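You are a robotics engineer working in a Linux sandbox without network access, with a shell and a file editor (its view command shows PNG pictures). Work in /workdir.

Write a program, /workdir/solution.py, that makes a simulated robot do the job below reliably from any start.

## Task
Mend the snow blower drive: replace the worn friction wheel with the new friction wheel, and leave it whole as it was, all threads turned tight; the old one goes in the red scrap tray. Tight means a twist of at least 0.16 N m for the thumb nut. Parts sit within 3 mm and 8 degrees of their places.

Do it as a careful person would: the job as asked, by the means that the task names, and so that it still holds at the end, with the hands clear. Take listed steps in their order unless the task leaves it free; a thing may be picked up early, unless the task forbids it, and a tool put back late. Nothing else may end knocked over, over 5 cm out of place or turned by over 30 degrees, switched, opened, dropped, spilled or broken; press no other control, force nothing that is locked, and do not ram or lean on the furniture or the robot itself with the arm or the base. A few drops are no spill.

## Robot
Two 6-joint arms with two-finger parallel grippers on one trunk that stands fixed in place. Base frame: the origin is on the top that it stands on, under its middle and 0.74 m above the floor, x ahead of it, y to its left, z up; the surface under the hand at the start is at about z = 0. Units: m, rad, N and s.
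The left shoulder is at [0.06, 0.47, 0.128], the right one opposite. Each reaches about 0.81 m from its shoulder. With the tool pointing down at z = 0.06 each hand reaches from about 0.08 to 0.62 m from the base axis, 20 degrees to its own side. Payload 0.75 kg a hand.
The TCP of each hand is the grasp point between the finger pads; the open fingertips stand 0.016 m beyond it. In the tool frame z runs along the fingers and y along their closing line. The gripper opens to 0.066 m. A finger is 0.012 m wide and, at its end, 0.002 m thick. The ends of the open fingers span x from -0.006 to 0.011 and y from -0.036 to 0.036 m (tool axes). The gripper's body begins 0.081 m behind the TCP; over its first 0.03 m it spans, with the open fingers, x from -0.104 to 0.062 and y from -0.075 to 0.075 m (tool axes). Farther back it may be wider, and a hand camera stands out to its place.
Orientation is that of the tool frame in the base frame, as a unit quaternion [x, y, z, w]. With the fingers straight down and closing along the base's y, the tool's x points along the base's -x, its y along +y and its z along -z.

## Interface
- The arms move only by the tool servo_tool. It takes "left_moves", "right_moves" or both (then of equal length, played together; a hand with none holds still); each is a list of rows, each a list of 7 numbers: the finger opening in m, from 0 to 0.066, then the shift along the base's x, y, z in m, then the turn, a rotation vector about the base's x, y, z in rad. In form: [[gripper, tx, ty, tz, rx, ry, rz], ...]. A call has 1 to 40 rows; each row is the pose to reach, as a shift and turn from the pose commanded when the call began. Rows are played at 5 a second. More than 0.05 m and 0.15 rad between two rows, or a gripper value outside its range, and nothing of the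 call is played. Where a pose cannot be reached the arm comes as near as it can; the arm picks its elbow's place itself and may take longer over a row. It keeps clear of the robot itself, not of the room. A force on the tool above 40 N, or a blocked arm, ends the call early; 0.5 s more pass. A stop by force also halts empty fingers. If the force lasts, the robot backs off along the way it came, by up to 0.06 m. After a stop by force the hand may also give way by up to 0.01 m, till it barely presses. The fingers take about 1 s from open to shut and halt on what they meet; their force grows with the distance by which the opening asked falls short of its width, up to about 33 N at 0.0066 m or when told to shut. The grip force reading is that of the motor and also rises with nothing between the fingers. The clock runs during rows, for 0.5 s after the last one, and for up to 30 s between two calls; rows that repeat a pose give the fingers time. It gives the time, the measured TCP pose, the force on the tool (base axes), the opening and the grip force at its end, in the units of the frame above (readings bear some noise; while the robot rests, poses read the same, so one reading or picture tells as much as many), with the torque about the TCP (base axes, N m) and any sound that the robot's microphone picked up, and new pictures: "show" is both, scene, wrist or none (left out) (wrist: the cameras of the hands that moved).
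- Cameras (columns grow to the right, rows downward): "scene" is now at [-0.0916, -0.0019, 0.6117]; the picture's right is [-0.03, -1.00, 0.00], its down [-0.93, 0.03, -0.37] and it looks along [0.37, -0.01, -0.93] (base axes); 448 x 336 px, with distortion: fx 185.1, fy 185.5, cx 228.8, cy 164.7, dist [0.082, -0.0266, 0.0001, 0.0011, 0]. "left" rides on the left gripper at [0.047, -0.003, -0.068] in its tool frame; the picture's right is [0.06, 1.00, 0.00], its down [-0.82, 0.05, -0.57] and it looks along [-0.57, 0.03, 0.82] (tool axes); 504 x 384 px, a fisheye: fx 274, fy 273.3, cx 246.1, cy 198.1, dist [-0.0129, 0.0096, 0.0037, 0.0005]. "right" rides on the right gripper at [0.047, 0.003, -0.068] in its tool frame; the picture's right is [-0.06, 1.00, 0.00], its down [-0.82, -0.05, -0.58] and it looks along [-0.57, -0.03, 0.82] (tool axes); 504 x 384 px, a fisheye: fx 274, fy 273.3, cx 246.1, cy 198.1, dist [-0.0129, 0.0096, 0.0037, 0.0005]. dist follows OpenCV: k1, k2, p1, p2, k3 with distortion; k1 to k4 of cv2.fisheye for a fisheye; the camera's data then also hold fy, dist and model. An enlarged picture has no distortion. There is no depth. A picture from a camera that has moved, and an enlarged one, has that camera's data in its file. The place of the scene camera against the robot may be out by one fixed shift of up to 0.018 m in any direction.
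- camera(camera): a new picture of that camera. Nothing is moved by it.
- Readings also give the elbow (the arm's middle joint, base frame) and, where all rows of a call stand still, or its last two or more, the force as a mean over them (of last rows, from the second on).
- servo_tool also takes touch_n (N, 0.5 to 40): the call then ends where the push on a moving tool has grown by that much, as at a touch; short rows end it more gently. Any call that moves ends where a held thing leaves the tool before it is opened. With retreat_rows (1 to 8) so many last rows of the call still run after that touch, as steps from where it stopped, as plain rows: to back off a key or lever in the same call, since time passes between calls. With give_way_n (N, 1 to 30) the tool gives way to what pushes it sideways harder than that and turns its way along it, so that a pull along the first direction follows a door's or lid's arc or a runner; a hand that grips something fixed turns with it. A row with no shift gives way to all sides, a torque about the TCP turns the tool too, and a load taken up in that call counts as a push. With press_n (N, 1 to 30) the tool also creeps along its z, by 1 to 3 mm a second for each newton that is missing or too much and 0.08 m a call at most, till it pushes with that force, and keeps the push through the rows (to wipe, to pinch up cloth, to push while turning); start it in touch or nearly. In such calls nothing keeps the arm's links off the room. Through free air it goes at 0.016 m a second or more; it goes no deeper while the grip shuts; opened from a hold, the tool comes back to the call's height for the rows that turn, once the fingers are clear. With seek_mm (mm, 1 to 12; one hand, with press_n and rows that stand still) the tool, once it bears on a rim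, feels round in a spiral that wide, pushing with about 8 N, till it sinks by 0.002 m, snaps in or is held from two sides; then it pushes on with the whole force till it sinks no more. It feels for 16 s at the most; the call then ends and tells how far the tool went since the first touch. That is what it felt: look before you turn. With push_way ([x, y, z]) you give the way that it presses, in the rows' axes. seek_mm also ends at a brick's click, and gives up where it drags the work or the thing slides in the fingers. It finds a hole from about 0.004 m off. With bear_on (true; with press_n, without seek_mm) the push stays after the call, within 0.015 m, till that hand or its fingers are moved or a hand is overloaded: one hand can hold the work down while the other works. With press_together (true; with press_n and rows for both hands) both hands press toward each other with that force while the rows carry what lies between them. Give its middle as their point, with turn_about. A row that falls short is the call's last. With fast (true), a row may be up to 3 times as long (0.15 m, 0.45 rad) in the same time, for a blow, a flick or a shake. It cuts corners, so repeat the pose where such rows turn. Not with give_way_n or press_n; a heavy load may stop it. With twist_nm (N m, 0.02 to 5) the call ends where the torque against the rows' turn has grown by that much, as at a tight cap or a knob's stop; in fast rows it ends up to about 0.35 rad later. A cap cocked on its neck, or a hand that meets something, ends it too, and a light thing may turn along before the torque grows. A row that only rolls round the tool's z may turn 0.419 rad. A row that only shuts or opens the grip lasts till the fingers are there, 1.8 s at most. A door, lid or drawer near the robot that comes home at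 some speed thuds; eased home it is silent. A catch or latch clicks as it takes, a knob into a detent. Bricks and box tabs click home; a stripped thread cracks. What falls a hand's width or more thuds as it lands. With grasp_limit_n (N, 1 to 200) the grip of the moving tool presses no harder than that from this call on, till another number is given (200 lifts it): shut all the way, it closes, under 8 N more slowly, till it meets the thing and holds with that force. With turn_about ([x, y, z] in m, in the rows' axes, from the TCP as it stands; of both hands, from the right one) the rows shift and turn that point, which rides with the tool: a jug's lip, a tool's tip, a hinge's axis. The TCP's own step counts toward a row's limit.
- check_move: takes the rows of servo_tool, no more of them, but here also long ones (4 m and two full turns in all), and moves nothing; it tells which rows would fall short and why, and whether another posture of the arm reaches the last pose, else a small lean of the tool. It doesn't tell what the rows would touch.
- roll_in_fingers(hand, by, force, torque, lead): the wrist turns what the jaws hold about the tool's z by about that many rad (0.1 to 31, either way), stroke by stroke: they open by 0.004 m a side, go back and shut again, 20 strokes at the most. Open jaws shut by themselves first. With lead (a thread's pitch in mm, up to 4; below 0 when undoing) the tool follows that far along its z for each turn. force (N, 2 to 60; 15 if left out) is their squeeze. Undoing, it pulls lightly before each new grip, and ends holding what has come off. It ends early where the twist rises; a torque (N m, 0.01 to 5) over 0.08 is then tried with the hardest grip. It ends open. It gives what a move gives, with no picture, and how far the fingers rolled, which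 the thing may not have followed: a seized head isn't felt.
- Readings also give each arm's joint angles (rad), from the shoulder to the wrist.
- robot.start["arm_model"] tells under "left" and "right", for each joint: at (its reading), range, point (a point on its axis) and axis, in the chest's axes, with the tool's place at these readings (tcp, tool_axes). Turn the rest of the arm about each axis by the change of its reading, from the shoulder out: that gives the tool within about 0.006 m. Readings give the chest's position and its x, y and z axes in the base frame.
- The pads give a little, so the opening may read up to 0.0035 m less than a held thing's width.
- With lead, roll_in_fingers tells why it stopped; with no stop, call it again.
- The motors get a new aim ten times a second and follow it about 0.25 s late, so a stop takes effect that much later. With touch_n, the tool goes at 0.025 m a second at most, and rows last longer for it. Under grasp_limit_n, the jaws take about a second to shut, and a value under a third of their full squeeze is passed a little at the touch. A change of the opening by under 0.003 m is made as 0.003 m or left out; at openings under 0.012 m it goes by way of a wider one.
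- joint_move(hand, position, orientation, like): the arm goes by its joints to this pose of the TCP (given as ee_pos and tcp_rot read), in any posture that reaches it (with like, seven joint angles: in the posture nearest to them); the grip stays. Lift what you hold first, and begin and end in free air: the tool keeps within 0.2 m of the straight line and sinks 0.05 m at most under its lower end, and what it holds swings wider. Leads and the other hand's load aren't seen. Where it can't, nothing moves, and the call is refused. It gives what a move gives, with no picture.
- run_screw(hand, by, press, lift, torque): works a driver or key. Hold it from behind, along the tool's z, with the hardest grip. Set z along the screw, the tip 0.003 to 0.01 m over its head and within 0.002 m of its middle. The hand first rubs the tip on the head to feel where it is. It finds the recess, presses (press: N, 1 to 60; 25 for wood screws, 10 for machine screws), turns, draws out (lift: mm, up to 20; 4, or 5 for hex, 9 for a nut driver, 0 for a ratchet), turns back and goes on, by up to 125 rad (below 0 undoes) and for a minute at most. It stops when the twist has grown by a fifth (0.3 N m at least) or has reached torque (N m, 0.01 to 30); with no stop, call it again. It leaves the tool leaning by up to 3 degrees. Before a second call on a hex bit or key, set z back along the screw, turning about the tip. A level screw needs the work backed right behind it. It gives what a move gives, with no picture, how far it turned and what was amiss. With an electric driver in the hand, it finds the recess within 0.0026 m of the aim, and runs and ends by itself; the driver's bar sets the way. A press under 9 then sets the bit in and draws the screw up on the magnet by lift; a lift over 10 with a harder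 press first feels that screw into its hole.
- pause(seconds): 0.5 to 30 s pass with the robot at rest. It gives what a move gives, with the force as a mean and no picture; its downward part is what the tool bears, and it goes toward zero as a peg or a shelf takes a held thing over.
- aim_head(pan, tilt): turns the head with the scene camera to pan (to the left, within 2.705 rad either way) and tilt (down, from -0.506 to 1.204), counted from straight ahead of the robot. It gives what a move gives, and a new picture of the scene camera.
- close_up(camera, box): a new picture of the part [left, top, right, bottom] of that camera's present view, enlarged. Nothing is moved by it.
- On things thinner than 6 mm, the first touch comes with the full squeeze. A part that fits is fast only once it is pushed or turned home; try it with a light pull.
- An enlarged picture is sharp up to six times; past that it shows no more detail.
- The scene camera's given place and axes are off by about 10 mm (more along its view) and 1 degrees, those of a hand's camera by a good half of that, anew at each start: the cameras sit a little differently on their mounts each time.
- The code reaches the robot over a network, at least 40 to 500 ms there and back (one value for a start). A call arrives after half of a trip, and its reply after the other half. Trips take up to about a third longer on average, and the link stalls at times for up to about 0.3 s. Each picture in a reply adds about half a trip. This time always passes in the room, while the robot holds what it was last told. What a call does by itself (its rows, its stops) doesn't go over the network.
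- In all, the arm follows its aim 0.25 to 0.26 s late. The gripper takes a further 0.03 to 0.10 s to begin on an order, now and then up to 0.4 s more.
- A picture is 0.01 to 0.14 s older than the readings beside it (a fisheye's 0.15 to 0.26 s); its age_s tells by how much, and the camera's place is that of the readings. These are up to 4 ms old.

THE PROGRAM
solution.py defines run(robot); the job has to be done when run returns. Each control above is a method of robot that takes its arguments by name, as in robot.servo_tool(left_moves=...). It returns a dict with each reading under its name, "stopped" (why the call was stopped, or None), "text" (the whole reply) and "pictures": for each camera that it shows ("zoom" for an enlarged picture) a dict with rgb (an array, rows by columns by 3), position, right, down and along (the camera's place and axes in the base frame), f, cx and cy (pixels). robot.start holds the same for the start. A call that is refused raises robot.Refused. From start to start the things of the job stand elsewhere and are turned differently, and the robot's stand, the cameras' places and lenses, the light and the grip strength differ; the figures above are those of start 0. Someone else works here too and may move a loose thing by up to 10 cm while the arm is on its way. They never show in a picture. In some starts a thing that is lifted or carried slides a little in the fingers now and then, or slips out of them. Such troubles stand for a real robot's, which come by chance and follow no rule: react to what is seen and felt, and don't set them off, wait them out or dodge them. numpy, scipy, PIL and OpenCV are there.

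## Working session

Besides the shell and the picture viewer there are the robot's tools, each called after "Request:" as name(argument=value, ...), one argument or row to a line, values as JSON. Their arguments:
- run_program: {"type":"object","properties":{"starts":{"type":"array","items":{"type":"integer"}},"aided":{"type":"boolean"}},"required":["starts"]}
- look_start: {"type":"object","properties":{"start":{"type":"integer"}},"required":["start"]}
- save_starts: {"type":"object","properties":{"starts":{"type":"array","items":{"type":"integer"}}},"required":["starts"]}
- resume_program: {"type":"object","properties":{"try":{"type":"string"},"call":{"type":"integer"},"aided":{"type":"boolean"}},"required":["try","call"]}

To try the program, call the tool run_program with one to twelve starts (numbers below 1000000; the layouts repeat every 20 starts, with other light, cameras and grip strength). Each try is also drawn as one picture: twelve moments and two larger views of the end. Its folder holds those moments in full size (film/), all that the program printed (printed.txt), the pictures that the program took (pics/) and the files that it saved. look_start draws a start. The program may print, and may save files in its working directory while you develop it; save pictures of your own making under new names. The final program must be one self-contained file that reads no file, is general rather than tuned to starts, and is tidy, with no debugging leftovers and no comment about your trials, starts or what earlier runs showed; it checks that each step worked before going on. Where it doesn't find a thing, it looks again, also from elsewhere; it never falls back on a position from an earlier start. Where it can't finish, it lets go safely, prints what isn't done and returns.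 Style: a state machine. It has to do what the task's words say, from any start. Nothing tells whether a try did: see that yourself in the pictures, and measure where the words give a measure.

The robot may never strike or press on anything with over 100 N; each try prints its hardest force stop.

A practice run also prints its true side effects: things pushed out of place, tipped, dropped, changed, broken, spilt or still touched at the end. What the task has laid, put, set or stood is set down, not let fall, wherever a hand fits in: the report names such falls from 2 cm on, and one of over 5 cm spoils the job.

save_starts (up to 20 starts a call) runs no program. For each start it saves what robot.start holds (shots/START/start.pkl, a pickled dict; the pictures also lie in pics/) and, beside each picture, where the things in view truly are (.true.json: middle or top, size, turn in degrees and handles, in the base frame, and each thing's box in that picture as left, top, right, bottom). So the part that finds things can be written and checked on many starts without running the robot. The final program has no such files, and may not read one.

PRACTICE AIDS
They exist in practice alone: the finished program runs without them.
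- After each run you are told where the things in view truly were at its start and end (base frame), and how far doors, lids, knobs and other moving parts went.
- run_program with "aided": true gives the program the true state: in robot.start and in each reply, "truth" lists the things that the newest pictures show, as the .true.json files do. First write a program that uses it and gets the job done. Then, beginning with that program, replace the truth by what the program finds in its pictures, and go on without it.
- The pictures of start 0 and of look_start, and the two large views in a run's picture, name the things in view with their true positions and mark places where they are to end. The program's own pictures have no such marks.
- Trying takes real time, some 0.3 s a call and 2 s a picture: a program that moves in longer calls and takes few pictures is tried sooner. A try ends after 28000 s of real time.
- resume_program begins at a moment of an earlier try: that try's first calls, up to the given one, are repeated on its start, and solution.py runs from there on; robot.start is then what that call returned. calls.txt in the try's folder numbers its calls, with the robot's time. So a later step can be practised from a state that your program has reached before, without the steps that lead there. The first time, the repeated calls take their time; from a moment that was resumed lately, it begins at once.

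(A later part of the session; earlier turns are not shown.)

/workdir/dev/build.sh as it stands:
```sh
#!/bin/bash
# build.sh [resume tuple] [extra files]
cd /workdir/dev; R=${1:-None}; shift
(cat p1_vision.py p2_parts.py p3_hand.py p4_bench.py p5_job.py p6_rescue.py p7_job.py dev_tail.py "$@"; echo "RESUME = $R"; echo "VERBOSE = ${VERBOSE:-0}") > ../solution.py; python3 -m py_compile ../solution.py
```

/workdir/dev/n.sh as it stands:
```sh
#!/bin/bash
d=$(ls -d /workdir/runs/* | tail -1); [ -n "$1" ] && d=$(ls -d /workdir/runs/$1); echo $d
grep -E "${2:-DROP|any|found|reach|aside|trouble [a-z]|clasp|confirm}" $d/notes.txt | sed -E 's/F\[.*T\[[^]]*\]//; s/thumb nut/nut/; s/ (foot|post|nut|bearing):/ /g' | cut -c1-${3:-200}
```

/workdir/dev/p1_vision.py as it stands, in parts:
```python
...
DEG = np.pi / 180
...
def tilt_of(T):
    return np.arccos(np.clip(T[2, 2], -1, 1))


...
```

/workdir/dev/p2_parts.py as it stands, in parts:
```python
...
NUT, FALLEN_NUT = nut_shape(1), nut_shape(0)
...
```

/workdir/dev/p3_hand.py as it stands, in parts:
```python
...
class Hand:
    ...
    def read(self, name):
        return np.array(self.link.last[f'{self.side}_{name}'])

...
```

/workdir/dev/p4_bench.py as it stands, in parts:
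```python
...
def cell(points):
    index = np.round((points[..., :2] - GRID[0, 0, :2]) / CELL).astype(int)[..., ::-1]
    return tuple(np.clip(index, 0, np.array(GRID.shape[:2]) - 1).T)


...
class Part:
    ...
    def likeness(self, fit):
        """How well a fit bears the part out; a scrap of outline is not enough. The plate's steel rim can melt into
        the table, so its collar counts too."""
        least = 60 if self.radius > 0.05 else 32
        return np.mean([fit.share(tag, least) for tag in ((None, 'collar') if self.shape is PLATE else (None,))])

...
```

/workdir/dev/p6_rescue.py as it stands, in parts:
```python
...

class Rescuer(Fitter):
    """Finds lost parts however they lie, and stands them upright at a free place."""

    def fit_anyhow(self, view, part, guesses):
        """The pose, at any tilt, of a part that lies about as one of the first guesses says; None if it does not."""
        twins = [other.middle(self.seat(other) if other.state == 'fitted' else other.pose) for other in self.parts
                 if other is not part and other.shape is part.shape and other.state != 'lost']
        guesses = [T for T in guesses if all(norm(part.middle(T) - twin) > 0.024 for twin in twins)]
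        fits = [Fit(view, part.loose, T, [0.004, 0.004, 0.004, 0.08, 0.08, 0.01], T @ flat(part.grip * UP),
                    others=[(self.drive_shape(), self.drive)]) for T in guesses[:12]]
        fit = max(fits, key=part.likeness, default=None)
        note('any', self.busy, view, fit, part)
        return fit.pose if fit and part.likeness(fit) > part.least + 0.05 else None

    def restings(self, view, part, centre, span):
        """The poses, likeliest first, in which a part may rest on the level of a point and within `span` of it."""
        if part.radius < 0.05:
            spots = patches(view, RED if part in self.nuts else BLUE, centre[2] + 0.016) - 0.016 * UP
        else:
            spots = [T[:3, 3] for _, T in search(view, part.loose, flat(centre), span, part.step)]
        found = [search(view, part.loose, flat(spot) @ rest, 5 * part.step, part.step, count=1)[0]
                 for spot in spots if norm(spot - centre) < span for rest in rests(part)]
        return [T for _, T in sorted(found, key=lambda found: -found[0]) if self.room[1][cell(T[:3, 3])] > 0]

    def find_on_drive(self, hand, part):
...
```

```bash
cd /workdir/dev && python3 - <<'E'
s=open('p6_rescue.py').read()
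s=s.replace('''class Rescuer(Fitter):''','''def doubt(part, place):
    """What counts against a pose: a disc seldom stays propped up, and a flat ring can pass for a slanted one."""
    return 0.15 * (part.shape is not NUT and tilt_of(place) > 7 * DEG)


class Rescuer(Fitter):''')
s=s.replace("fit = max(fits, key=part.likeness, default=None)","fit = max(fits, key=lambda fit: part.likeness(fit) - doubt(part, fit.pose), default=None)")
s=s.replace("""        return [T for _, T in sorted(found, key=lambda found: -found[0]) if self.room[1][cell(T[:3, 3])] > 0]
""","""        found.sort(key=lambda found: doubt(part, found[1]) - found[0])
        return [T for _, T in found if self.room[1][cell(T[:3, 3])] > 0]
""")
open('p6_rescue.py','w').write(s)
E
./build.sh "(49,62,49)"; for s in 63 65 70 75; do ./n.sh 049_start$s "any|found|reach|aside|trouble [a-z]" 190; done
```

```text
/workdir/runs/049_start63
45 trouble the bearing slipped out of the fingers
48 any r 0.36 0.22 x[0.2,-0.1,1.9,2.7,-1.0,-0.0] n50 mid[341.4,-95.3,133.9] tilt3 dir-109 [([0.305, -0.215, 0.006], 46.0, 180)]
48 any none
48 any r 1.00 1.00 x[0.7,-2.3,0.7,0.4,-2.0,-0.0] n14 mid[310.2,-198.5,19.1] tilt43 dir-121 [([0.305, -0.215, 0.006], 46.0, 180)]
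50 any none
52 any r 1.00 1.00 x[-0.2,-0.7,-0.2,0.5,0.2,-0.0] n34 mid[309.5,-206.6,6.8] tilt1 dir-67 [([0.305, -0.215, 0.006], 46.0, 180)]
52 found bearing lying [309.5,-206.6,6.8] tilt 1 raised 0.0 [([0.305, -0.215, 0.006], 46.0, 180)]
/workdir/runs/049_start65
418 trouble the new wheel slipped out of the fingers
424 any r 1.00 hub:0.78 new:1.00 tyre:1.00 x[0.7,0.5,1.8,0.2,-0.1,-0.0] n243 mid[152.0,-174.2,17.8] tilt0 dir-116 [([0.148, -0.173, 0.012], -157.0, 0)]
424 found new wheel lying [152.0,-174.2,17.8] tilt 0 raised 0.0 [([0.148, -0.173, 0.012], -157.0, 0)]
/workdir/runs/049_start70
701 trouble the nut slipped out of the fingers
706 any r 0.93 0.92 1.00 0.89 x[0.0,-0.8,1.1,5.2,-1.7,0.0] n71 mid[381.6,-70.8,14.2] tilt75 dir135 [([0.387, -0.079, 0.012], -124.0, 77)]
706 found nut astray [381.6,-70.8,14.2] tilt 75 raised 0.0 [([0.387, -0.079, 0.012], -124.0, 77)]
707 reach nut left hd -40 lean 30 cost 9.0
714 any l 0.95 0.92 1.00 0.86 x[-1.4,-1.3,5.2,2.4,3.3,0.0] n66 mid[375.9,-72.7,16.9] tilt78 dir132 [([0.387, -0.079, 0.012], -124.0, 77)]
716 any l 0.97 0.75 1.00 1.00 x[0.5,-1.0,0.5,-0.3,0.3,-0.0] n63 mid[375.6,-72.2,16.4] tilt78 dir133 [([0.387, -0.079, 0.012], -124.0, 77)]
724 aside nut [295.0,570.0,14.0] hd -80 lean 28 cost 4.0
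743 any l 0.99 1.00 1.00 0.97 x[0.4,-0.9,1.1,-1.5,-1.8,0.0] n71 mid[300.8,578.7,13.8] tilt75 dir102 [([0.307, 0.566, 0.012], -152.0, 78)]
743 found nut astray [300.8,578.7,13.8] tilt 75 raised 0.0 [([0.307, 0.566, 0.012], -152.0, 78)]
744 reach nut left hd 100 lean -30 cost 4.5
748 any l 0.97 0.83 0.95 1.00 x[0.8,-1.2,-0.1,1.4,1.5,0.0] n68 mid[295.9,573.0,13.1] tilt76 dir100 [([0.307, 0.566, 0.012], -152.0, 78)]
750 any l 0.87 0.92 0.90 0.81 x[0.1,-0.4,0.3,1.4,0.8,-0.0] n68 mid[295.6,572.7,13.0] tilt77 dir99 [([0.307, 0.566, 0.012], -152.0, 78)]
757 aside nut [295.0,570.0,26.0] hd -60 lean 47 cost 2.2
775 any l 0.93 0.42 1.00 1.00 x[2.2,0.8,-1.0,-2.1,1.9,-0.0] n61 mid[302.0,580.2,25.0] tilt3 dir48 [([0.307, 0.576, 0.017], 87.0, 0)]
775 found nut lying [302.0,580.2,25.0] tilt 3 raised 0.0 [([0.307, 0.576, 0.017], 87.0, 0)]
/workdir/runs/049_start75
362 trouble the worn wheel slipped out of the fingers
367 any l 0.97 hub:0.71 worn:0.97 x[-0.1,-1.0,0.0,0.5,0.3,0.0] n122 mid[293.5,54.9,66.0] tilt1 dir-58 [([0.29, 0.049, 0.062], -90.0, 0)]
367 found worn wheel fitted [293.5,54.9,66.0] tilt 1 raised 0.0 [([0.29, 0.049, 0.062], -90.0, 0)]
```

Request:
resume_program(
  try="049_start62",
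  call=49,
  aided=true,
)

```text
start 62: the program ran to its end; ended at 1478 s after 807 calls; force stops 0; side effects: none; picture: runs/050_start62/film.png
truly, at the start (base frame, m): new friction wheel middle [0.423, -0.23, 0.012], turned -14.0 degrees; clamp plate middle [0.29, -0.05, 0.061], turned -90.0 degrees; thumb nut middle [0.34, -0.05, 0.073], turned -90.0 degrees; thumb nut middle [0.265, -0.007, 0.073], turned -90.0 degrees; thumb nut middle [0.265, -0.093, 0.073], turned -90.0 degrees; ball bearing middle [0.29, -0.05, 0.111], turned -90.0 degrees; worn friction wheel middle [0.29, -0.05, 0.062], turned -90.0 degrees; scrap top [0.28, 0.22, 0.004], turned -90.0 degrees; leaflet middle [0.522, 0.105, 0.133], turned -82.0 degrees; red scrap tray middle [0.28, 0.22, 0.013], turned -90.0 degrees
truly, at the end (base frame, m): new friction wheel middle [0.29, -0.05, 0.062], turned 29.0 degrees; clamp plate middle [0.29, -0.05, 0.061], turned -90.0 degrees; thumb nut middle [0.34, -0.05, 0.073], turned -106.0 degrees; thumb nut middle [0.265, -0.007, 0.073], turned -180.0 degrees; thumb nut middle [0.265, -0.093, 0.073], turned -121.0 degrees; ball bearing middle [0.29, -0.05, 0.111], turned -90.0 degrees; worn friction wheel middle [0.281, 0.219, 0.016], turned -76.0 degrees; scrap top [0.28, 0.22, 0.004], turned -90.0 degrees; red scrap tray middle [0.28, 0.22, 0.013], turned -90.0 degrees
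While trying to put the clamp plate on: the clamp plate slipped out of the fingers.
    452 servo<move<rise<travel<bring_over<mount_disc
The new friction wheel is on, the drive is whole and tight, and the worn wheel is in the scrap tray.
49:RECOVER 50:SEARCH 53:RECOVER 54:PULL_BEARIN 54:UNDO_NUTS 146:UNDO_NUTS 225:UNDO_NUTS 304:UNDO_NUTS 304:LIFT_PLATE 339:SCRAP_WHEEL 380:FIT_WHEEL 434:FIT_PLATE 452:RECOVER 455:SEARCH 457:RECOVER 458:FIT_PLATE 501:SCREW_NUTS 531:SCREW_NUTS 596:SCREW_NUTS 629:SCREW_NUTS 693:SCREW_NUTS 733:SCREW_NUTS 795:SCREW_NUTS 795:FIT_BEARING 829:PUSH_BEARIN 846:INSPECT wall 434
```

```bash
cd /workdir/dev && ls /workdir/runs | tail -3 && grep -n "doubt" p6_rescue.py && mkdir -p bak3 && cp p[0-7]_*.py bak3/ && ./final.sh && cp ../solution.py final_v2.py && ./build.sh
```

```text
049_start73
049_start75
050_start62
33:def doubt(part, place):
48:        fit = max(fits, key=lambda fit: part.likeness(fit) - doubt(part, fit.pose), default=None)
60:        found.sort(key=lambda found: doubt(part, found[1]) - found[0])
1893 ../solution.py
unused: ['fit_bearing', 'fit_plate', 'fit_wheel', 'give_up', 'inspect', 'lift_plate', 'pull_bearing', 'push_bearing', 'recover', 'retrieve', 'scrap_wheel', 'screw_nuts', 'survey', 'undo_nuts']
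ends {'hand'}
```

Request:
run_program(
  starts=[67,69,71,74,76,77,78,79,82,83,85,90],
  aided=true,
)

```text
start 67: the program ran to its end; ended at 1780 s after 871 calls; force stops 0; side effects: none; picture: runs/051_start67/film.png
truly, at the start (base frame, m): new friction wheel middle [0.236, -0.288, 0.012], turned 33.0 degrees; clamp plate middle [0.29, 0.0, 0.061], turned -90.0 degrees; thumb nut middle [0.34, 0.0, 0.073], turned -90.0 degrees; thumb nut middle [0.265, 0.043, 0.073], turned -90.0 degrees; thumb nut middle [0.265, -0.043, 0.073], turned -90.0 degrees; ball bearing middle [0.29, 0.0, 0.111], turned -90.0 degrees; worn friction wheel middle [0.29, 0.0, 0.062], turned -90.0 degrees; scrap top [0.28, 0.27, 0.004], turned -90.0 degrees; leaflet middle [0.507, 0.214, 0.133], turned -86.0 degrees; red scrap tray middle [0.28, 0.27, 0.013], turned -90.0 degrees
truly, at the end (base frame, m): new friction wheel middle [0.29, -0.001, 0.062], turned 30.0 degrees; clamp plate middle [0.29, -0.001, 0.061], turned -91.0 degrees; thumb nut middle [0.34, 0.0, 0.073], turned -143.0 degrees; thumb nut middle [0.265, 0.043, 0.073], turned -126.0 degrees; thumb nut middle [0.265, -0.043, 0.073], turned -103.0 degrees; ball bearing middle [0.29, 0.0, 0.111], turned -92.0 degrees; worn friction wheel middle [0.277, 0.266, 0.016], turned -62.0 degrees; scrap top [0.28, 0.27, 0.004], turned -90.0 degrees; red scrap tray middle [0.28, 0.27, 0.013], turned -90.0 degrees; leaflet middle [0.507, 0.214, 0.133], turned -86.0 degrees
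The new friction wheel is on, the drive is whole and tight, and the worn wheel is in the scrap tray.
0:SURVEY 30:PULL_BEARIN 62:UNDO_NUTS 156:UNDO_NUTS 238:UNDO_NUTS 317:UNDO_NUTS 317:LIFT_PLATE 354:SCRAP_WHEEL 397:FIT_WHEEL 464:FIT_PLATE 501:SCREW_NUTS 536:SCREW_NUTS 606:SCREW_NUTS 646:SCREW_NUTS 708:SCREW_NUTS 743:SCREW_NUTS 808:SCREW_NUTS 808:FIT_BEARING 842:PUSH_BEARIN 865:INSPECT wall 599

start 69: the program ran to its end; ended at 1510 s after 855 calls; force stops 0; side effects: none; picture: runs/051_start69/film.png
truly, at the start (base frame, m): new friction wheel middle [0.207, -0.291, 0.012], turned -125.0 degrees; clamp plate middle [0.29, 0.05, 0.061], turned -90.0 degrees; thumb nut middle [0.34, 0.05, 0.073], turned -90.0 degrees; thumb nut middle [0.265, 0.093, 0.073], turned -90.0 degrees; thumb nut middle [0.265, 0.007, 0.073], turned -90.0 degrees; ball bearing middle [0.29, 0.05, 0.111], turned -90.0 degrees; worn friction wheel middle [0.29, 0.05, 0.062], turned -90.0 degrees; scrap top [0.28, 0.32, 0.004], turned -90.0 degrees; leaflet middle [0.54, 0.29, 0.133], turned -89.0 degrees; red scrap tray middle [0.28, 0.32, 0.013], turned -90.0 degrees
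truly, at the end (base frame, m): new friction wheel middle [0.29, 0.05, 0.062], turned -89.0 degrees; clamp plate middle [0.29, 0.049, 0.061], turned -90.0 degrees; thumb nut middle [0.34, 0.05, 0.073], turned 22.0 degrees; thumb nut middle [0.265, 0.093, 0.073], turned -131.0 degrees; thumb nut middle [0.265, 0.007, 0.073], turned -99.0 degrees; ball bearing middle [0.29, 0.05, 0.111], turned -89.0 degrees; worn friction wheel middle [0.278, 0.318, 0.016], turned -92.0 degrees; scrap top [0.28, 0.32, 0.004], turned -90.0 degrees; red scrap tray middle [0.28, 0.32, 0.013], turned -90.0 degrees; leaflet middle [0.54, 0.29, 0.133], turned -89.0 degrees
The new friction wheel is on, the drive is whole and tight, and the worn wheel is in the scrap tray.
0:SURVEY 28:PULL_BEARIN 62:UNDO_NUTS 150:UNDO_NUTS 230:UNDO_NUTS 312:UNDO_NUTS 312:LIFT_PLATE 354:SCRAP_WHEEL 400:FIT_WHEEL 451:FIT_PLATE 490:SCREW_NUTS 528:SCREW_NUTS 597:SCREW_NUTS 634:SCREW_NUTS 696:SCREW_NUTS 728:SCREW_NUTS 789:SCREW_NUTS 789:FIT_BEARING 829:PUSH_BEARIN 849:INSPECT wall 546

start 71: the program ran to its end; ended at 1597 s after 900 calls; force stops 0; side effects: none; picture: runs/051_start71/film.png
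truly, at the start (base frame, m): new friction wheel middle [0.218, -0.355, 0.012], turned -75.0 degrees; clamp plate middle [0.24, 0.0, 0.061], turned -90.0 degrees; thumb nut middle [0.29, 0.0, 0.073], turned -90.0 degrees; thumb nut middle [0.215, 0.043, 0.073], turned -90.0 degrees; thumb nut middle [0.215, -0.043, 0.073], turned -90.0 degrees; ball bearing middle [0.24, 0.0, 0.111], turned -90.0 degrees; worn friction wheel middle [0.24, 0.0, 0.062], turned -90.0 degrees; scrap top [0.23, 0.27, 0.004], turned -90.0 degrees; leaflet middle [0.503, 0.316, 0.133], turned -89.0 degrees; red scrap tray middle [0.23, 0.27, 0.013], turned -90.0 degrees
truly, at the end (base frame, m): new friction wheel middle [0.24, 0.0, 0.062], turned -90.0 degrees; clamp plate middle [0.24, 0.0, 0.061], turned -89.0 degrees; thumb nut middle [0.29, 0.0, 0.073], turned 172.0 degrees; thumb nut middle [0.215, 0.043, 0.073], turned -4.0 degrees; thumb nut middle [0.215, -0.043, 0.073], turned -90.0 degrees; ball bearing middle [0.24, 0.0, 0.111], turned -92.0 degrees; worn friction wheel middle [0.228, 0.268, 0.016], turned -91.0 degrees; scrap top [0.23, 0.27, 0.004], turned -90.0 degrees; leaflet middle [0.503, 0.316, 0.133], turned -89.0 degrees; red scrap tray middle [0.23, 0.27, 0.013], turned -90.0 degrees
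While trying to lift the clamp plate off: the clamp plate slipped out of the fingers.
    336 servo<move<rise<lift_off<take<take_off
While trying to lift the clamp plate off: the clamp plate slipped out of the fingers.
    356 servo<move<rise<lift_off<take<take_off
The new friction wheel is on, the drive is whole and tight, and the worn wheel is in the scrap tray.
0:SURVEY 31:PULL_BEARIN 65:UNDO_NUTS 150:UNDO_NUTS 245:UNDO_NUTS 321:UNDO_NUTS 321:LIFT_PLATE 336:RECOVER 339:SEARCH 341:RECOVER 342:LIFT_PLATE 356:RECOVER 358:SEARCH 360:RECOVER 361:RETRIEVE 381:RECOVER 383:SEARCH 385:RECOVER 386:LIFT_PLATE 386:SCRAP_WHEEL 426:FIT_WHEEL 480:FIT_PLATE 525:SCREW_NUTS 562:SCREW_NUTS 628:SCREW_NUTS 664:SCREW_NUTS 741:SCREW_NUTS 777:SCREW_NUTS 838:SCREW_NUTS 838:FIT_BEARING 875:PUSH_BEARIN 892:INSPECT wall 577

start 74: the program ran to its end; ended at 1691 s after 884 calls; force stops 0; side effects: none; picture: runs/051_start74/film.png
truly, at the start (base frame, m): new friction wheel middle [0.279, -0.272, 0.012], turned -32.0 degrees; clamp plate middle [0.29, -0.05, 0.061], turned -90.0 degrees; thumb nut middle [0.34, -0.05, 0.073], turned -90.0 degrees; thumb nut middle [0.265, -0.007, 0.073], turned -90.0 degrees; thumb nut middle [0.265, -0.093, 0.073], turned -90.0 degrees; ball bearing middle [0.29, -0.05, 0.111], turned -90.0 degrees; worn friction wheel middle [0.29, -0.05, 0.062], turned -90.0 degrees; scrap top [0.28, 0.22, 0.004], turned -90.0 degrees; leaflet middle [0.524, 0.121, 0.133], turned -93.0 degrees; red scrap tray middle [0.28, 0.22, 0.013], turned -90.0 degrees
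truly, at the end (base frame, m): new friction wheel middle [0.29, -0.05, 0.062], turned 31.0 degrees; clamp plate middle [0.29, -0.05, 0.061], turned -89.0 degrees; thumb nut middle [0.34, -0.05, 0.073], turned -113.0 degrees; thumb nut middle [0.265, -0.007, 0.073], turned -162.0 degrees; thumb nut middle [0.265, -0.093, 0.073], turned -148.0 degrees; ball bearing middle [0.29, -0.05, 0.111], turned -92.0 degrees; worn friction wheel middle [0.279, 0.222, 0.016], turned 41.0 degrees; scrap top [0.28, 0.22, 0.004], turned -90.0 degrees; red scrap tray middle [0.28, 0.22, 0.013], turned -90.0 degrees
While trying to lift the clamp plate off: the clamp plate slipped out of the fingers.
    329 servo<move<rise<lift_off<take<take_off
The new friction wheel is on, the drive is whole and tight, and the worn wheel is in the scrap tray.
0:SURVEY 29:PULL_BEARIN 64:UNDO_NUTS 150:UNDO_NUTS 233:UNDO_NUTS 312:UNDO_NUTS 312:LIFT_PLATE 329:RECOVER 332:SEARCH 334:RECOVER 335:LIFT_PLATE 369:SCRAP_WHEEL 417:FIT_WHEEL 473:FIT_PLATE 515:SCREW_NUTS 552:SCREW_NUTS 618:SCREW_NUTS 654:SCREW_NUTS 716:SCREW_NUTS 755:SCREW_NUTS 821:SCREW_NUTS 821:FIT_BEARING 857:PUSH_BEARIN 874:INSPECT wall 598

start 76: the program ran to its end; ended at 1650 s after 855 calls; force stops 0; side effects: none; picture: runs/051_start76/film.png
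truly, at the start (base frame, m): new friction wheel middle [0.101, -0.247, 0.012], turned -57.0 degrees; clamp plate middle [0.19, -0.05, 0.061], turned -90.0 degrees; thumb nut middle [0.24, -0.05, 0.073], turned -90.0 degrees; thumb nut middle [0.165, -0.007, 0.073], turned -90.0 degrees; thumb nut middle [0.165, -0.093, 0.073], turned -90.0 degrees; ball bearing middle [0.19, -0.05, 0.111], turned -90.0 degrees; worn friction wheel middle [0.19, -0.05, 0.062], turned -90.0 degrees; scrap top [0.18, 0.22, 0.004], turned -90.0 degrees; leaflet middle [0.428, 0.287, 0.133], turned -83.0 degrees; red scrap tray middle [0.18, 0.22, 0.013], turned -90.0 degrees
truly, at the end (base frame, m): new friction wheel middle [0.19, -0.05, 0.062], turned -90.0 degrees; clamp plate middle [0.19, -0.051, 0.061], turned -90.0 degrees; thumb nut middle [0.24, -0.05, 0.073], turned -78.0 degrees; thumb nut middle [0.165, -0.007, 0.073], turned 7.0 degrees; thumb nut middle [0.165, -0.093, 0.073], turned -116.0 degrees; ball bearing middle [0.19, -0.05, 0.111], turned -89.0 degrees; worn friction wheel middle [0.179, 0.219, 0.016], turned -151.0 degrees; scrap top [0.18, 0.22, 0.004], turned -90.0 degrees; leaflet middle [0.428, 0.287, 0.133], turned -83.0 degrees; red scrap tray middle [0.18, 0.22, 0.013], turned -90.0 degrees
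The new friction wheel is on, the drive is whole and tight, and the worn wheel is in the scrap tray.
0:SURVEY 28:PULL_BEARIN 60:UNDO_NUTS 136:UNDO_NUTS 235:UNDO_NUTS 314:UNDO_NUTS 314:LIFT_PLATE 347:SCRAP_WHEEL 389:FIT_WHEEL 446:FIT_PLATE 483:SCREW_NUTS 519:SCREW_NUTS 579:SCREW_NUTS 615:SCREW_NUTS 691:SCREW_NUTS 724:SCREW_NUTS 788:SCREW_NUTS 788:FIT_BEARING 828:PUSH_BEARIN 845:INSPECT wall 581

start 77: the program ran to its end; ended at 1807 s after 879 calls; force stops 0; side effects: none; picture: runs/051_start77/film.png
truly, at the start (base frame, m): new friction wheel middle [0.209, -0.265, 0.012], turned 104.0 degrees; clamp plate middle [0.19, -0.05, 0.061], turned -90.0 degrees; thumb nut middle [0.24, -0.05, 0.073], turned -90.0 degrees; thumb nut middle [0.165, -0.007, 0.073], turned -90.0 degrees; thumb nut middle [0.165, -0.093, 0.073], turned -90.0 degrees; ball bearing middle [0.19, -0.05, 0.111], turned -90.0 degrees; worn friction wheel middle [0.19, -0.05, 0.062], turned -90.0 degrees; scrap top [0.18, 0.22, 0.004], turned -90.0 degrees; leaflet middle [0.391, 0.236, 0.133], turned -91.0 degrees; red scrap tray middle [0.18, 0.22, 0.013], turned -90.0 degrees
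truly, at the end (base frame, m): new friction wheel middle [0.19, -0.051, 0.062], turned 29.0 degrees; clamp plate middle [0.19, -0.05, 0.061], turned -91.0 degrees; thumb nut middle [0.24, -0.05, 0.073], turned -120.0 degrees; thumb nut middle [0.165, -0.007, 0.073], turned -109.0 degrees; thumb nut middle [0.165, -0.093, 0.073], turned -148.0 degrees; ball bearing middle [0.19, -0.05, 0.111], turned -90.0 degrees; worn friction wheel middle [0.178, 0.219, 0.016], turned -120.0 degrees; scrap top [0.18, 0.22, 0.004], turned -90.0 degrees; leaflet middle [0.391, 0.236, 0.133], turned -91.0 degrees; red scrap tray middle [0.18, 0.22, 0.013], turned -90.0 degrees
The new friction wheel is on, the drive is whole and tight, and the worn wheel is in the scrap tray.
0:SURVEY 28:PULL_BEARIN 62:UNDO_NUTS 152:UNDO_NUTS 235:UNDO_NUTS 316:UNDO_NUTS 316:LIFT_PLATE 351:SCRAP_WHEEL 396:FIT_WHEEL 449:FIT_PLATE 494:SCREW_NUTS 527:SCREW_NUTS 588:SCREW_NUTS 650:SCREW_NUTS 710:SCREW_NUTS 747:SCREW_NUTS 808:SCREW_NUTS 808:FIT_BEARING 846:PUSH_BEARIN 872:INSPECT wall 618

start 78: the program ran to its end; ended at 1153 s after 619 calls; force stops 0; side effects: none; picture: runs/051_start78/film.png
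truly, at the start (base frame, m): new friction wheel middle [0.092, -0.259, 0.012], turned 146.0 degrees; clamp plate middle [0.24, 0.0, 0.061], turned -90.0 degrees; thumb nut middle [0.29, 0.0, 0.073], turned -90.0 degrees; thumb nut middle [0.215, 0.043, 0.073], turned -90.0 degrees; thumb nut middle [0.215, -0.043, 0.073], turned -90.0 degrees; ball bearing middle [0.24, 0.0, 0.111], turned -90.0 degrees; worn friction wheel middle [0.24, 0.0, 0.062], turned -90.0 degrees; scrap top [0.23, 0.27, 0.004], turned -90.0 degrees; leaflet middle [0.481, 0.314, 0.133], turned -88.0 degrees; red scrap tray middle [0.23, 0.27, 0.013], turned -90.0 degrees
truly, at the end (base frame, m): new friction wheel middle [0.241, 0.001, 0.062], turned 150.0 degrees; clamp plate middle [0.24, 0.001, 0.061], turned -90.0 degrees; thumb nut middle [0.178, -0.212, 0.017], turned 134.0 degrees; thumb nut middle [0.377, -0.101, 0.017], turned -27.0 degrees; thumb nut middle [0.256, -0.209, 0.017], turned -130.0 degrees; ball bearing middle [0.316, -0.153, 0.006], turned -110.0 degrees; worn friction wheel middle [0.228, 0.268, 0.016], turned -99.0 degrees; scrap top [0.23, 0.27, 0.004], turned -90.0 degrees; leaflet middle [0.481, 0.314, 0.133], turned -88.0 degrees; red scrap tray middle [0.23, 0.27, 0.013], turned -90.0 degrees
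While trying to lift the clamp plate off: the clamp plate slipped out of the fingers.
    337 servo<move<go<set_down<park<take_off
While trying to screw the thumb nuts on tight: the thumb nut slipped out of the fingers.
    493 servo<move<rise<travel<bring_over<place_nut
While trying to pick up a fallen part: the fingers did not close on the thumb nut.
    512 clasp<pick_up
While trying to pick up a fallen part: the fingers did not close on the thumb nut.
    532 clasp<pick_up
While trying to pick up a fallen part: the fingers did not close on the thumb nut.
    552 clasp<pick_up
While trying to pick up a fallen part: the fingers did not close on the thumb nut.
    572 clasp<pick_up
While trying to pick up a fallen part: the fingers did not close on the thumb nut.
    592 clasp<pick_up
While trying to pick up a fallen part: the fingers did not close on the thumb nut.
    612 clasp<pick_up
Not done: screw the thumb nuts on tight; put the bearing on; push the bearing home; check the whole.
0:SURVEY 30:PULL_BEARIN 65:UNDO_NUTS 146:UNDO_NUTS 238:UNDO_NUTS 314:UNDO_NUTS 314:LIFT_PLATE 337:RECOVER 338:SEARCH 341:RECOVER 342:LIFT_PLATE 342:SCRAP_WHEEL 379:FIT_WHEEL 433:FIT_PLATE 477:SCREW_NUTS 493:RECOVER 494:SEARCH 496:RECOVER 497:RETRIEVE 512:RECOVER 513:SEARCH 517:RECOVER 518:RETRIEVE 532:RECOVER 533:SEARCH 537:RECOVER 538:RETRIEVE 552:RECOVER 553:SEARCH 557:RECOVER 558:RETRIEVE 572:RECOVER 573:SEARCH 577:RECOVER 578:RETRIEVE 592:RECOVER 593:SEARCH 597:RECOVER 598:RETRIEVE 612:GIVE_UP wall 426

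start 79: the program ran to its end; ended at 1441 s after 835 calls; force stops 0; side effects: none; picture: runs/051_start79/film.png
truly, at the start (base frame, m): new friction wheel middle [0.095, -0.174, 0.012], turned -64.0 degrees; clamp plate middle [0.24, -0.1, 0.061], turned -90.0 degrees; thumb nut middle [0.29, -0.1, 0.073], turned -90.0 degrees; thumb nut middle [0.215, -0.057, 0.073], turned -90.0 degrees; thumb nut middle [0.215, -0.143, 0.073], turned -90.0 degrees; ball bearing middle [0.24, -0.1, 0.111], turned -90.0 degrees; worn friction wheel middle [0.24, -0.1, 0.062], turned -90.0 degrees; scrap top [0.23, 0.17, 0.004], turned -90.0 degrees; leaflet middle [0.496, 0.141, 0.133], turned -90.0 degrees; red scrap tray middle [0.23, 0.17, 0.013], turned -90.0 degrees
truly, at the end (base frame, m): new friction wheel middle [0.24, -0.1, 0.062], turned 29.0 degrees; clamp plate middle [0.24, -0.101, 0.061], turned -90.0 degrees; thumb nut middle [0.29, -0.1, 0.073], turned -130.0 degrees; thumb nut middle [0.215, -0.057, 0.073], turned -160.0 degrees; thumb nut middle [0.215, -0.143, 0.073], turned -131.0 degrees; ball bearing middle [0.24, -0.1, 0.111], turned -94.0 degrees; worn friction wheel middle [0.229, 0.167, 0.016], turned -80.0 degrees; scrap top [0.23, 0.17, 0.004], turned -90.0 degrees; red scrap tray middle [0.23, 0.17, 0.013], turned -90.0 degrees; leaflet middle [0.496, 0.141, 0.133], turned -90.0 degrees
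The new friction wheel is on, the drive is whole and tight, and the worn wheel is in the scrap tray.
0:SURVEY 26:PULL_BEARIN 63:UNDO_NUTS 146:UNDO_NUTS 223:UNDO_NUTS 304:UNDO_NUTS 304:LIFT_PLATE 339:SCRAP_WHEEL 385:FIT_WHEEL 437:FIT_PLATE 474:SCREW_NUTS 503:SCREW_NUTS 567:SCREW_NUTS 606:SCREW_NUTS 667:SCREW_NUTS 705:SCREW_NUTS 772:SCREW_NUTS 772:FIT_BEARING 809:PUSH_BEARIN 825:INSPECT wall 530

start 82: the program ran to its end; ended at 1499 s after 850 calls; force stops 0; side effects: none; picture: runs/051_start82/film.png
truly, at the start (base frame, m): new friction wheel middle [0.423, -0.23, 0.012], turned -14.0 degrees; clamp plate middle [0.29, -0.05, 0.061], turned -90.0 degrees; thumb nut middle [0.34, -0.05, 0.073], turned -90.0 degrees; thumb nut middle [0.265, -0.007, 0.073], turned -90.0 degrees; thumb nut middle [0.265, -0.093, 0.073], turned -90.0 degrees; ball bearing middle [0.29, -0.05, 0.111], turned -90.0 degrees; worn friction wheel middle [0.29, -0.05, 0.062], turned -90.0 degrees; scrap top [0.28, 0.22, 0.004], turned -90.0 degrees; leaflet middle [0.522, 0.105, 0.133], turned -82.0 degrees; red scrap tray middle [0.28, 0.22, 0.013], turned -90.0 degrees
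truly, at the end (base frame, m): new friction wheel middle [0.29, -0.051, 0.062], turned 29.0 degrees; clamp plate middle [0.29, -0.051, 0.061], turned -90.0 degrees; thumb nut middle [0.34, -0.05, 0.073], turned -88.0 degrees; thumb nut middle [0.265, -0.007, 0.073], turned -158.0 degrees; thumb nut middle [0.265, -0.093, 0.073], turned -125.0 degrees; ball bearing middle [0.29, -0.05, 0.111], turned -91.0 degrees; worn friction wheel middle [0.28, 0.218, 0.016], turned -59.0 degrees; scrap top [0.28, 0.22, 0.004], turned -90.0 degrees; red scrap tray middle [0.28, 0.22, 0.013], turned -90.0 degrees
The new friction wheel is on, the drive is whole and tight, and the worn wheel is in the scrap tray.
0:SURVEY 29:PULL_BEARIN 59:UNDO_NUTS 152:UNDO_NUTS 232:UNDO_NUTS 311:UNDO_NUTS 311:LIFT_PLATE 351:SCRAP_WHEEL 393:FIT_WHEEL 448:FIT_PLATE 491:SCREW_NUTS 527:SCREW_NUTS 593:SCREW_NUTS 629:SCREW_NUTS 689:SCREW_NUTS 730:SCREW_NUTS 790:SCREW_NUTS 790:FIT_BEARING 824:PUSH_BEARIN 840:INSPECT wall 544

start 83: the program ran to its end; ended at 1679 s after 861 calls; force stops 0; side effects: none; picture: runs/051_start83/film.png
truly, at the start (base frame, m): new friction wheel middle [0.183, -0.149, 0.012], turned -76.0 degrees; clamp plate middle [0.34, -0.1, 0.061], turned -90.0 degrees; thumb nut middle [0.39, -0.1, 0.073], turned -90.0 degrees; thumb nut middle [0.315, -0.057, 0.073], turned -90.0 degrees; thumb nut middle [0.315, -0.143, 0.073], turned -90.0 degrees; ball bearing middle [0.34, -0.1, 0.111], turned -90.0 degrees; worn friction wheel middle [0.34, -0.1, 0.062], turned -90.0 degrees; scrap top [0.33, 0.17, 0.004], turned -90.0 degrees; red scrap tray middle [0.33, 0.17, 0.013], turned -90.0 degrees; leaflet middle [0.554, 0.122, 0.133], turned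 -94.0 degrees
truly, at the end (base frame, m): new friction wheel middle [0.34, -0.1, 0.062], turned 29.0 degrees; clamp plate middle [0.34, -0.101, 0.061], turned -90.0 degrees; thumb nut middle [0.39, -0.1, 0.073], turned -144.0 degrees; thumb nut middle [0.315, -0.057, 0.073], turned -139.0 degrees; thumb nut middle [0.315, -0.143, 0.073], turned -150.0 degrees; ball bearing middle [0.34, -0.1, 0.111], turned -87.0 degrees; worn friction wheel middle [0.322, 0.167, 0.016], turned -84.0 degrees; scrap top [0.33, 0.17, 0.004], turned -90.0 degrees; red scrap tray middle [0.33, 0.17, 0.013], turned -90.0 degrees
The new friction wheel is on, the drive is whole and tight, and the worn wheel is in the scrap tray.
0:SURVEY 28:PULL_BEARIN 62:UNDO_NUTS 159:UNDO_NUTS 238:UNDO_NUTS 319:UNDO_NUTS 319:LIFT_PLATE 354:SCRAP_WHEEL 397:FIT_WHEEL 454:FIT_PLATE 489:SCREW_NUTS 522:SCREW_NUTS 599:SCREW_NUTS 632:SCREW_NUTS 696:SCREW_NUTS 738:SCREW_NUTS 799:SCREW_NUTS 799:FIT_BEARING 834:PUSH_BEARIN 851:INSPECT wall 588

start 85: the program ran to its end; ended at 1496 s after 867 calls; force stops 0; side effects: none; picture: runs/051_start85/film.png
truly, at the start (base frame, m): new friction wheel middle [0.147, -0.174, 0.012], turned -158.0 degrees; clamp plate middle [0.29, 0.05, 0.061], turned -90.0 degrees; thumb nut middle [0.34, 0.05, 0.073], turned -90.0 degrees; thumb nut middle [0.265, 0.093, 0.073], turned -90.0 degrees; thumb nut middle [0.265, 0.007, 0.073], turned -90.0 degrees; ball bearing middle [0.29, 0.05, 0.111], turned -90.0 degrees; worn friction wheel middle [0.29, 0.05, 0.062], turned -90.0 degrees; scrap top [0.28, 0.32, 0.004], turned -90.0 degrees; red scrap tray middle [0.28, 0.32, 0.013], turned -90.0 degrees; leaflet middle [0.552, 0.269, 0.133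], turned -89.0 degrees
truly, at the end (base frame, m): 
While trying to pull the bearing off: the bearing slipped out of the fingers.
    47 servo<move<go<travel<set_down<park<take_off
The new friction wheel is on, the drive is whole and tight, and the worn wheel is in the scrap tray.
0:SURVEY 29:PULL_BEARIN 47:RECOVER 48:SEARCH 50:RECOVER 51:PULL_BEARIN 51:UNDO_NUTS 139:UNDO_NUTS 218:UNDO_NUTS 302:UNDO_NUTS 302:LIFT_PLATE 343:SCRAP_WHEEL 382:FIT_WHEEL 436:FIT_PLATE 481:SCREW_NUTS 519:SCREW_NUTS 593:SCREW_NUTS 633:SCREW_NUTS 697:SCREW_NUTS 734:SCREW_NUTS 796:SCREW_NUTS 796:FIT_BEARING 843:PUSH_BEARIN 860:INSPECT wall 555

start 90: the program ran to its end; ended at 1513 s after 855 calls; force stops 0; side effects: none; picture: runs/051_start90/film.png
truly, at the start (base frame, m): new friction wheel middle [0.088, -0.245, 0.012], turned 174.0 degrees; clamp plate middle [0.24, 0.0, 0.061], turned -90.0 degrees; thumb nut middle [0.29, 0.0, 0.073], turned -90.0 degrees; thumb nut middle [0.215, 0.043, 0.073], turned -90.0 degrees; thumb nut middle [0.215, -0.043, 0.073], turned -90.0 degrees; ball bearing middle [0.24, 0.0, 0.111], turned -90.0 degrees; worn friction wheel middle [0.24, 0.0, 0.062], turned -90.0 degrees; scrap top [0.23, 0.27, 0.004], turned -90.0 degrees; leaflet middle [0.478, 0.259, 0.133], turned -87.0 degrees; red scrap tray middle [0.23, 0.27, 0.013], turned -90.0 degrees
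truly, at the end (base frame, m): new friction wheel middle [0.24, 0.001, 0.062], turned 150.0 degrees; clamp plate middle [0.239, -0.001, 0.061], turned -90.0 degrees; thumb nut middle [0.29, 0.0, 0.073], turned 178.0 degrees; thumb nut middle [0.215, 0.043, 0.073], turned -130.0 degrees; thumb nut middle [0.215, -0.043, 0.073], turned -116.0 degrees; ball bearing middle [0.24, 0.0, 0.111], turned -89.0 degrees; worn friction wheel middle [0.231, 0.272, 0.016], turned -109.0 degrees; scrap top [0.23, 0.27, 0.004], turned -90.0 degrees; red scrap tray middle [0.23, 0.27, 0.013], turned -90.0 degrees; leaflet middle [0.478, 0.259, 0.133], turned -87.0 degrees
The new friction wheel is on, the drive is whole and tight, and the worn wheel is in the scrap tray.
0:SURVEY 30:PULL_BEARIN 64:UNDO_NUTS 150:UNDO_NUTS 231:UNDO_NUTS 311:UNDO_NUTS 311:LIFT_PLATE 349:SCRAP_WHEEL 388:FIT_WHEEL 444:FIT_PLATE 488:SCREW_NUTS 522:SCREW_NUTS 590:SCREW_NUTS 629:SCREW_NUTS 689:SCREW_NUTS 724:SCREW_NUTS 785:SCREW_NUTS 785:FIT_BEARING 823:PUSH_BEARIN 849:INSPECT wall 551
```

```bash
cd /workdir/dev && ./n.sh 051_start78 "^(4[789]|5[0-3])[0-9] (any|found|reach|aside|trouble|clasp|lower|release|held)" 230 | head -40; ./n.sh 051_start71 "any|found|reach|aside|trouble [a-z]" 200
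```

```text
/workdir/runs/051_start78
470 lower [-0.6,-0.8] [20.5,-0.0,-0.5,0.6] u69.5  w51.3 row 5 (right hand): TOUCH 
471 lower [-0.2,-0.4] [6.4,0.3,-0.7,0.6] u55.4  w51.3  
472 lower [-0.2,-0.1] [3.5,0.4,-0.7,0.6] u52.5  w51.3 row 4 (right hand): TOUCH 
473 lower [-0.2,-0.1] [3.5,0.4,-0.7,0.6] u52.5  w51.3 row 4 (right hand): TOUCH 
475 release clamp plate [237.4,3.8,71.9]  w66.1   [([0.24, 0.0, 0.061], -89.0, 0)]
490 clasp nut [200.5,-162.8,35.0]  w25.5   [([0.202, -0.165, 0.017], 173.0, 0)]
492 held r 1.00 0.75 1.00 x[0.3,-0.1,-0.1,-0.1,0.7,0.0] pad[0.1,-0.1,-0.1] axis[-2.0,-0.1]
493 trouble the nut slipped out of the fingers
493 trouble #  w0.0 row 12 (right hand): the held thing left the tool ['heard: thud']
493 trouble [('new frict', [0.24, -0.001, 0.062], 0), ('clamp pla', [0.24, 0.0, 0.061], 0), ('nut', [0.204, -0.16, 0.021], 14), ('thumb nut', [0.377, -0.101, 0.017], 0), ('thumb nut', [0.256, -0.209, 0.017], 0), ('ball bear', [0.3
496 any r 1.00 1.00 1.00 1.00 x[-1.0,0.1,-3.3,0.5,0.4,-0.0] n93 mid[173.3,-208.0,9.3] tilt179 dir-128 [([0.178, -0.212, 0.017], 133.0, 180)]
496 found nut astray [173.3,-208.0,9.3] tilt 179 raised 0.0 [([0.178, -0.212, 0.017], 133.0, 180)]
497 reach nut right hd 70 lean -30 cost 13.0
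500 any r 0.81 0.50 1.00 x[1.0,-0.6,-1.6,0.9,1.7,0.0] n62 mid[174.3,-209.3,11.0] tilt177 dir-145 [([0.178, -0.212, 0.017], 133.0, 180)]
502 any r 0.81 0.50 1.00 x[-0.8,0.6,0.3,0.3,-0.2,0.0] n62 mid[174.5,-209.3,10.6] tilt177 dir-137 [([0.178, -0.212, 0.017], 133.0, 180)]
507 lower [-0.9,-0.8] [15.3,-0.2,0.4,0.5]   w43.7 row 3 (right hand): TOUCH 
508 lower [-0.5,-0.8] [14.1,0.0,0.2,0.5]   w43.7 row 3 (right hand): TOUCH 
509 lower [-0.1,-0.9] [13.6,-0.1,0.2,0.6]   w43.7 row 3 (right hand): TOUCH 
511 clasp nut [175.6,-206.4,31.3]  w16.7   [([0.178, -0.212, 0.017], 133.0, 180)]
512 trouble the fingers did not close on the nut
512 trouble #  w44.1  
512 trouble [('new frict', [0.241, 0.001, 0.062], 0), ('clamp pla', [0.24, 0.001, 0.061], 0), ('nut', [0.178, -0.212, 0.017], 180), ('thumb nut', [0.377, -0.101, 0.017], 0), ('thumb nut', [0.256, -0.209, 0.017], 0), ('ball bear', 
517 any r 1.00 1.00 1.00 1.00 x[-0.5,-0.7,-2.5,-2.5,-1.4,0.0] n83 mid[175.7,-208.4,8.5] tilt177 dir61 [([0.178, -0.212, 0.017], 133.0, 180)]
517 found nut astray [175.7,-208.4,8.5] tilt 177 raised 0.0 [([0.178, -0.212, 0.017], 133.0, 180)]
518 reach nut right hd 60 lean -30 cost 12.8
521 any r 0.89 0.67 1.00 x[0.1,1.0,-2.9,1.1,-0.6,0.0] n56 mid[174.8,-208.2,11.4] tilt178 dir35 [([0.178, -0.212, 0.017], 133.0, 180)]
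523 any r 0.79 0.46 1.00 x[-0.9,0.1,0.4,0.9,-0.3,0.0] n62 mid[175.1,-208.8,11.1] tilt178 dir11 [([0.178, -0.212, 0.017], 133.0, 180)]
528 lower [-0.3,-0.8] [13.6,-0.1,-0.1,0.1]   w44.1 row 4 (right hand): TOUCH 
529 lower [-0.4,-1.7] [13.6,-0.3,-0.0,0.2]   w44.1 row 3 (right hand): TOUCH 
531 clasp nut [177.2,-205.8,31.0]  w16.7   [([0.178, -0.212, 0.017], 133.0, 180)]
532 trouble the fingers did not close on the nut
532 trouble #  w43.7  
532 trouble [('new frict', [0.241, 0.001, 0.062], 0), ('clamp pla', [0.24, 0.001, 0.061], 0), ('nut', [0.179, -0.212, 0.017], 180), ('thumb nut', [0.377, -0.101, 0.017], 0), ('thumb nut', [0.256, -0.209, 0.017], 0), ('ball bear', 
537 any r 1.00 1.00 1.00 1.00 x[-0.7,-0.9,-2.3,-2.4,-0.9,-0.0] n83 mid[176.6,-208.2,8.3] tilt177 dir68 [([0.179, -0.212, 0.017], 133.0, 180)]
537 found nut astray [176.6,-208.2,8.3] tilt 177 raised 0.0 [([0.179, -0.212, 0.017], 133.0, 180)]
538 reach nut right hd 70 lean -30 cost 12.8
/workdir/runs/051_start71
336 trouble the clamp plate slipped out of the fingers
341 any r 1.00 collar:0.95 plate:1.00 x[0.3,-0.6,0.4,-0.1,-0.0,-0.0] n120 mid[235.2,-0.1,64.9] tilt0 dir96 [([0.24, 0.0, 0.061], -90.0, 0)]
341 found clamp plate fitted [235.2,-0.1,64.9] tilt 0 raised 0.0 [([0.24, 0.0, 0.061], -90.0, 0)]
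356 trouble the clamp plate slipped out of the fingers
360 any r 0.84 collar:0.77 plate:0.84 x[2.6,3.5,-0.5,-1.7,1.2,0.0] n120 mid[237.6,4.0,84.0] tilt2 dir54 [([0.243, 0.003, 0.08], -90.0, 6)]
360 found clamp plate astray [237.6,4.0,84.0] tilt 2 raised 0.0 [([0.243, 0.003, 0.08], -90.0, 6)]
361 reach clamp plate right hd 70 lean -0 cost 0.2
363 any r 0.84 collar:0.51 plate:0.84 x[-0.5,-1.1,-0.8,1.3,-0.6,0.0] n119 mid[237.5,3.5,83.3] tilt1 dir28 [([0.243, 0.003, 0.08], -90.0, 6)]
365 any r 0.95 collar:0.66 plate:0.95 x[1.2,1.3,0.2,-2.7,1.0,0.0] n105 mid[237.8,3.9,83.4] tilt4 dir62 [([0.243, 0.003, 0.08], -90.0, 6)]
371 aside clamp plate [465.0,-175.0,11.5] hd 90 lean 3 cost 1.0
385 any r 0.96 collar:0.86 plate:0.96 x[2.7,0.2,-0.8,0.8,-0.3,-0.0] n120 mid[466.4,-171.1,10.7] tilt1 dir-108 [([0.47, -0.173, 0.008], -69.0, 0)]
385 found clamp plate lying [466.4,-171.1,10.7] tilt 1 raised 0.0 [([0.47, -0.173, 0.008], -69.0, 0)]
```

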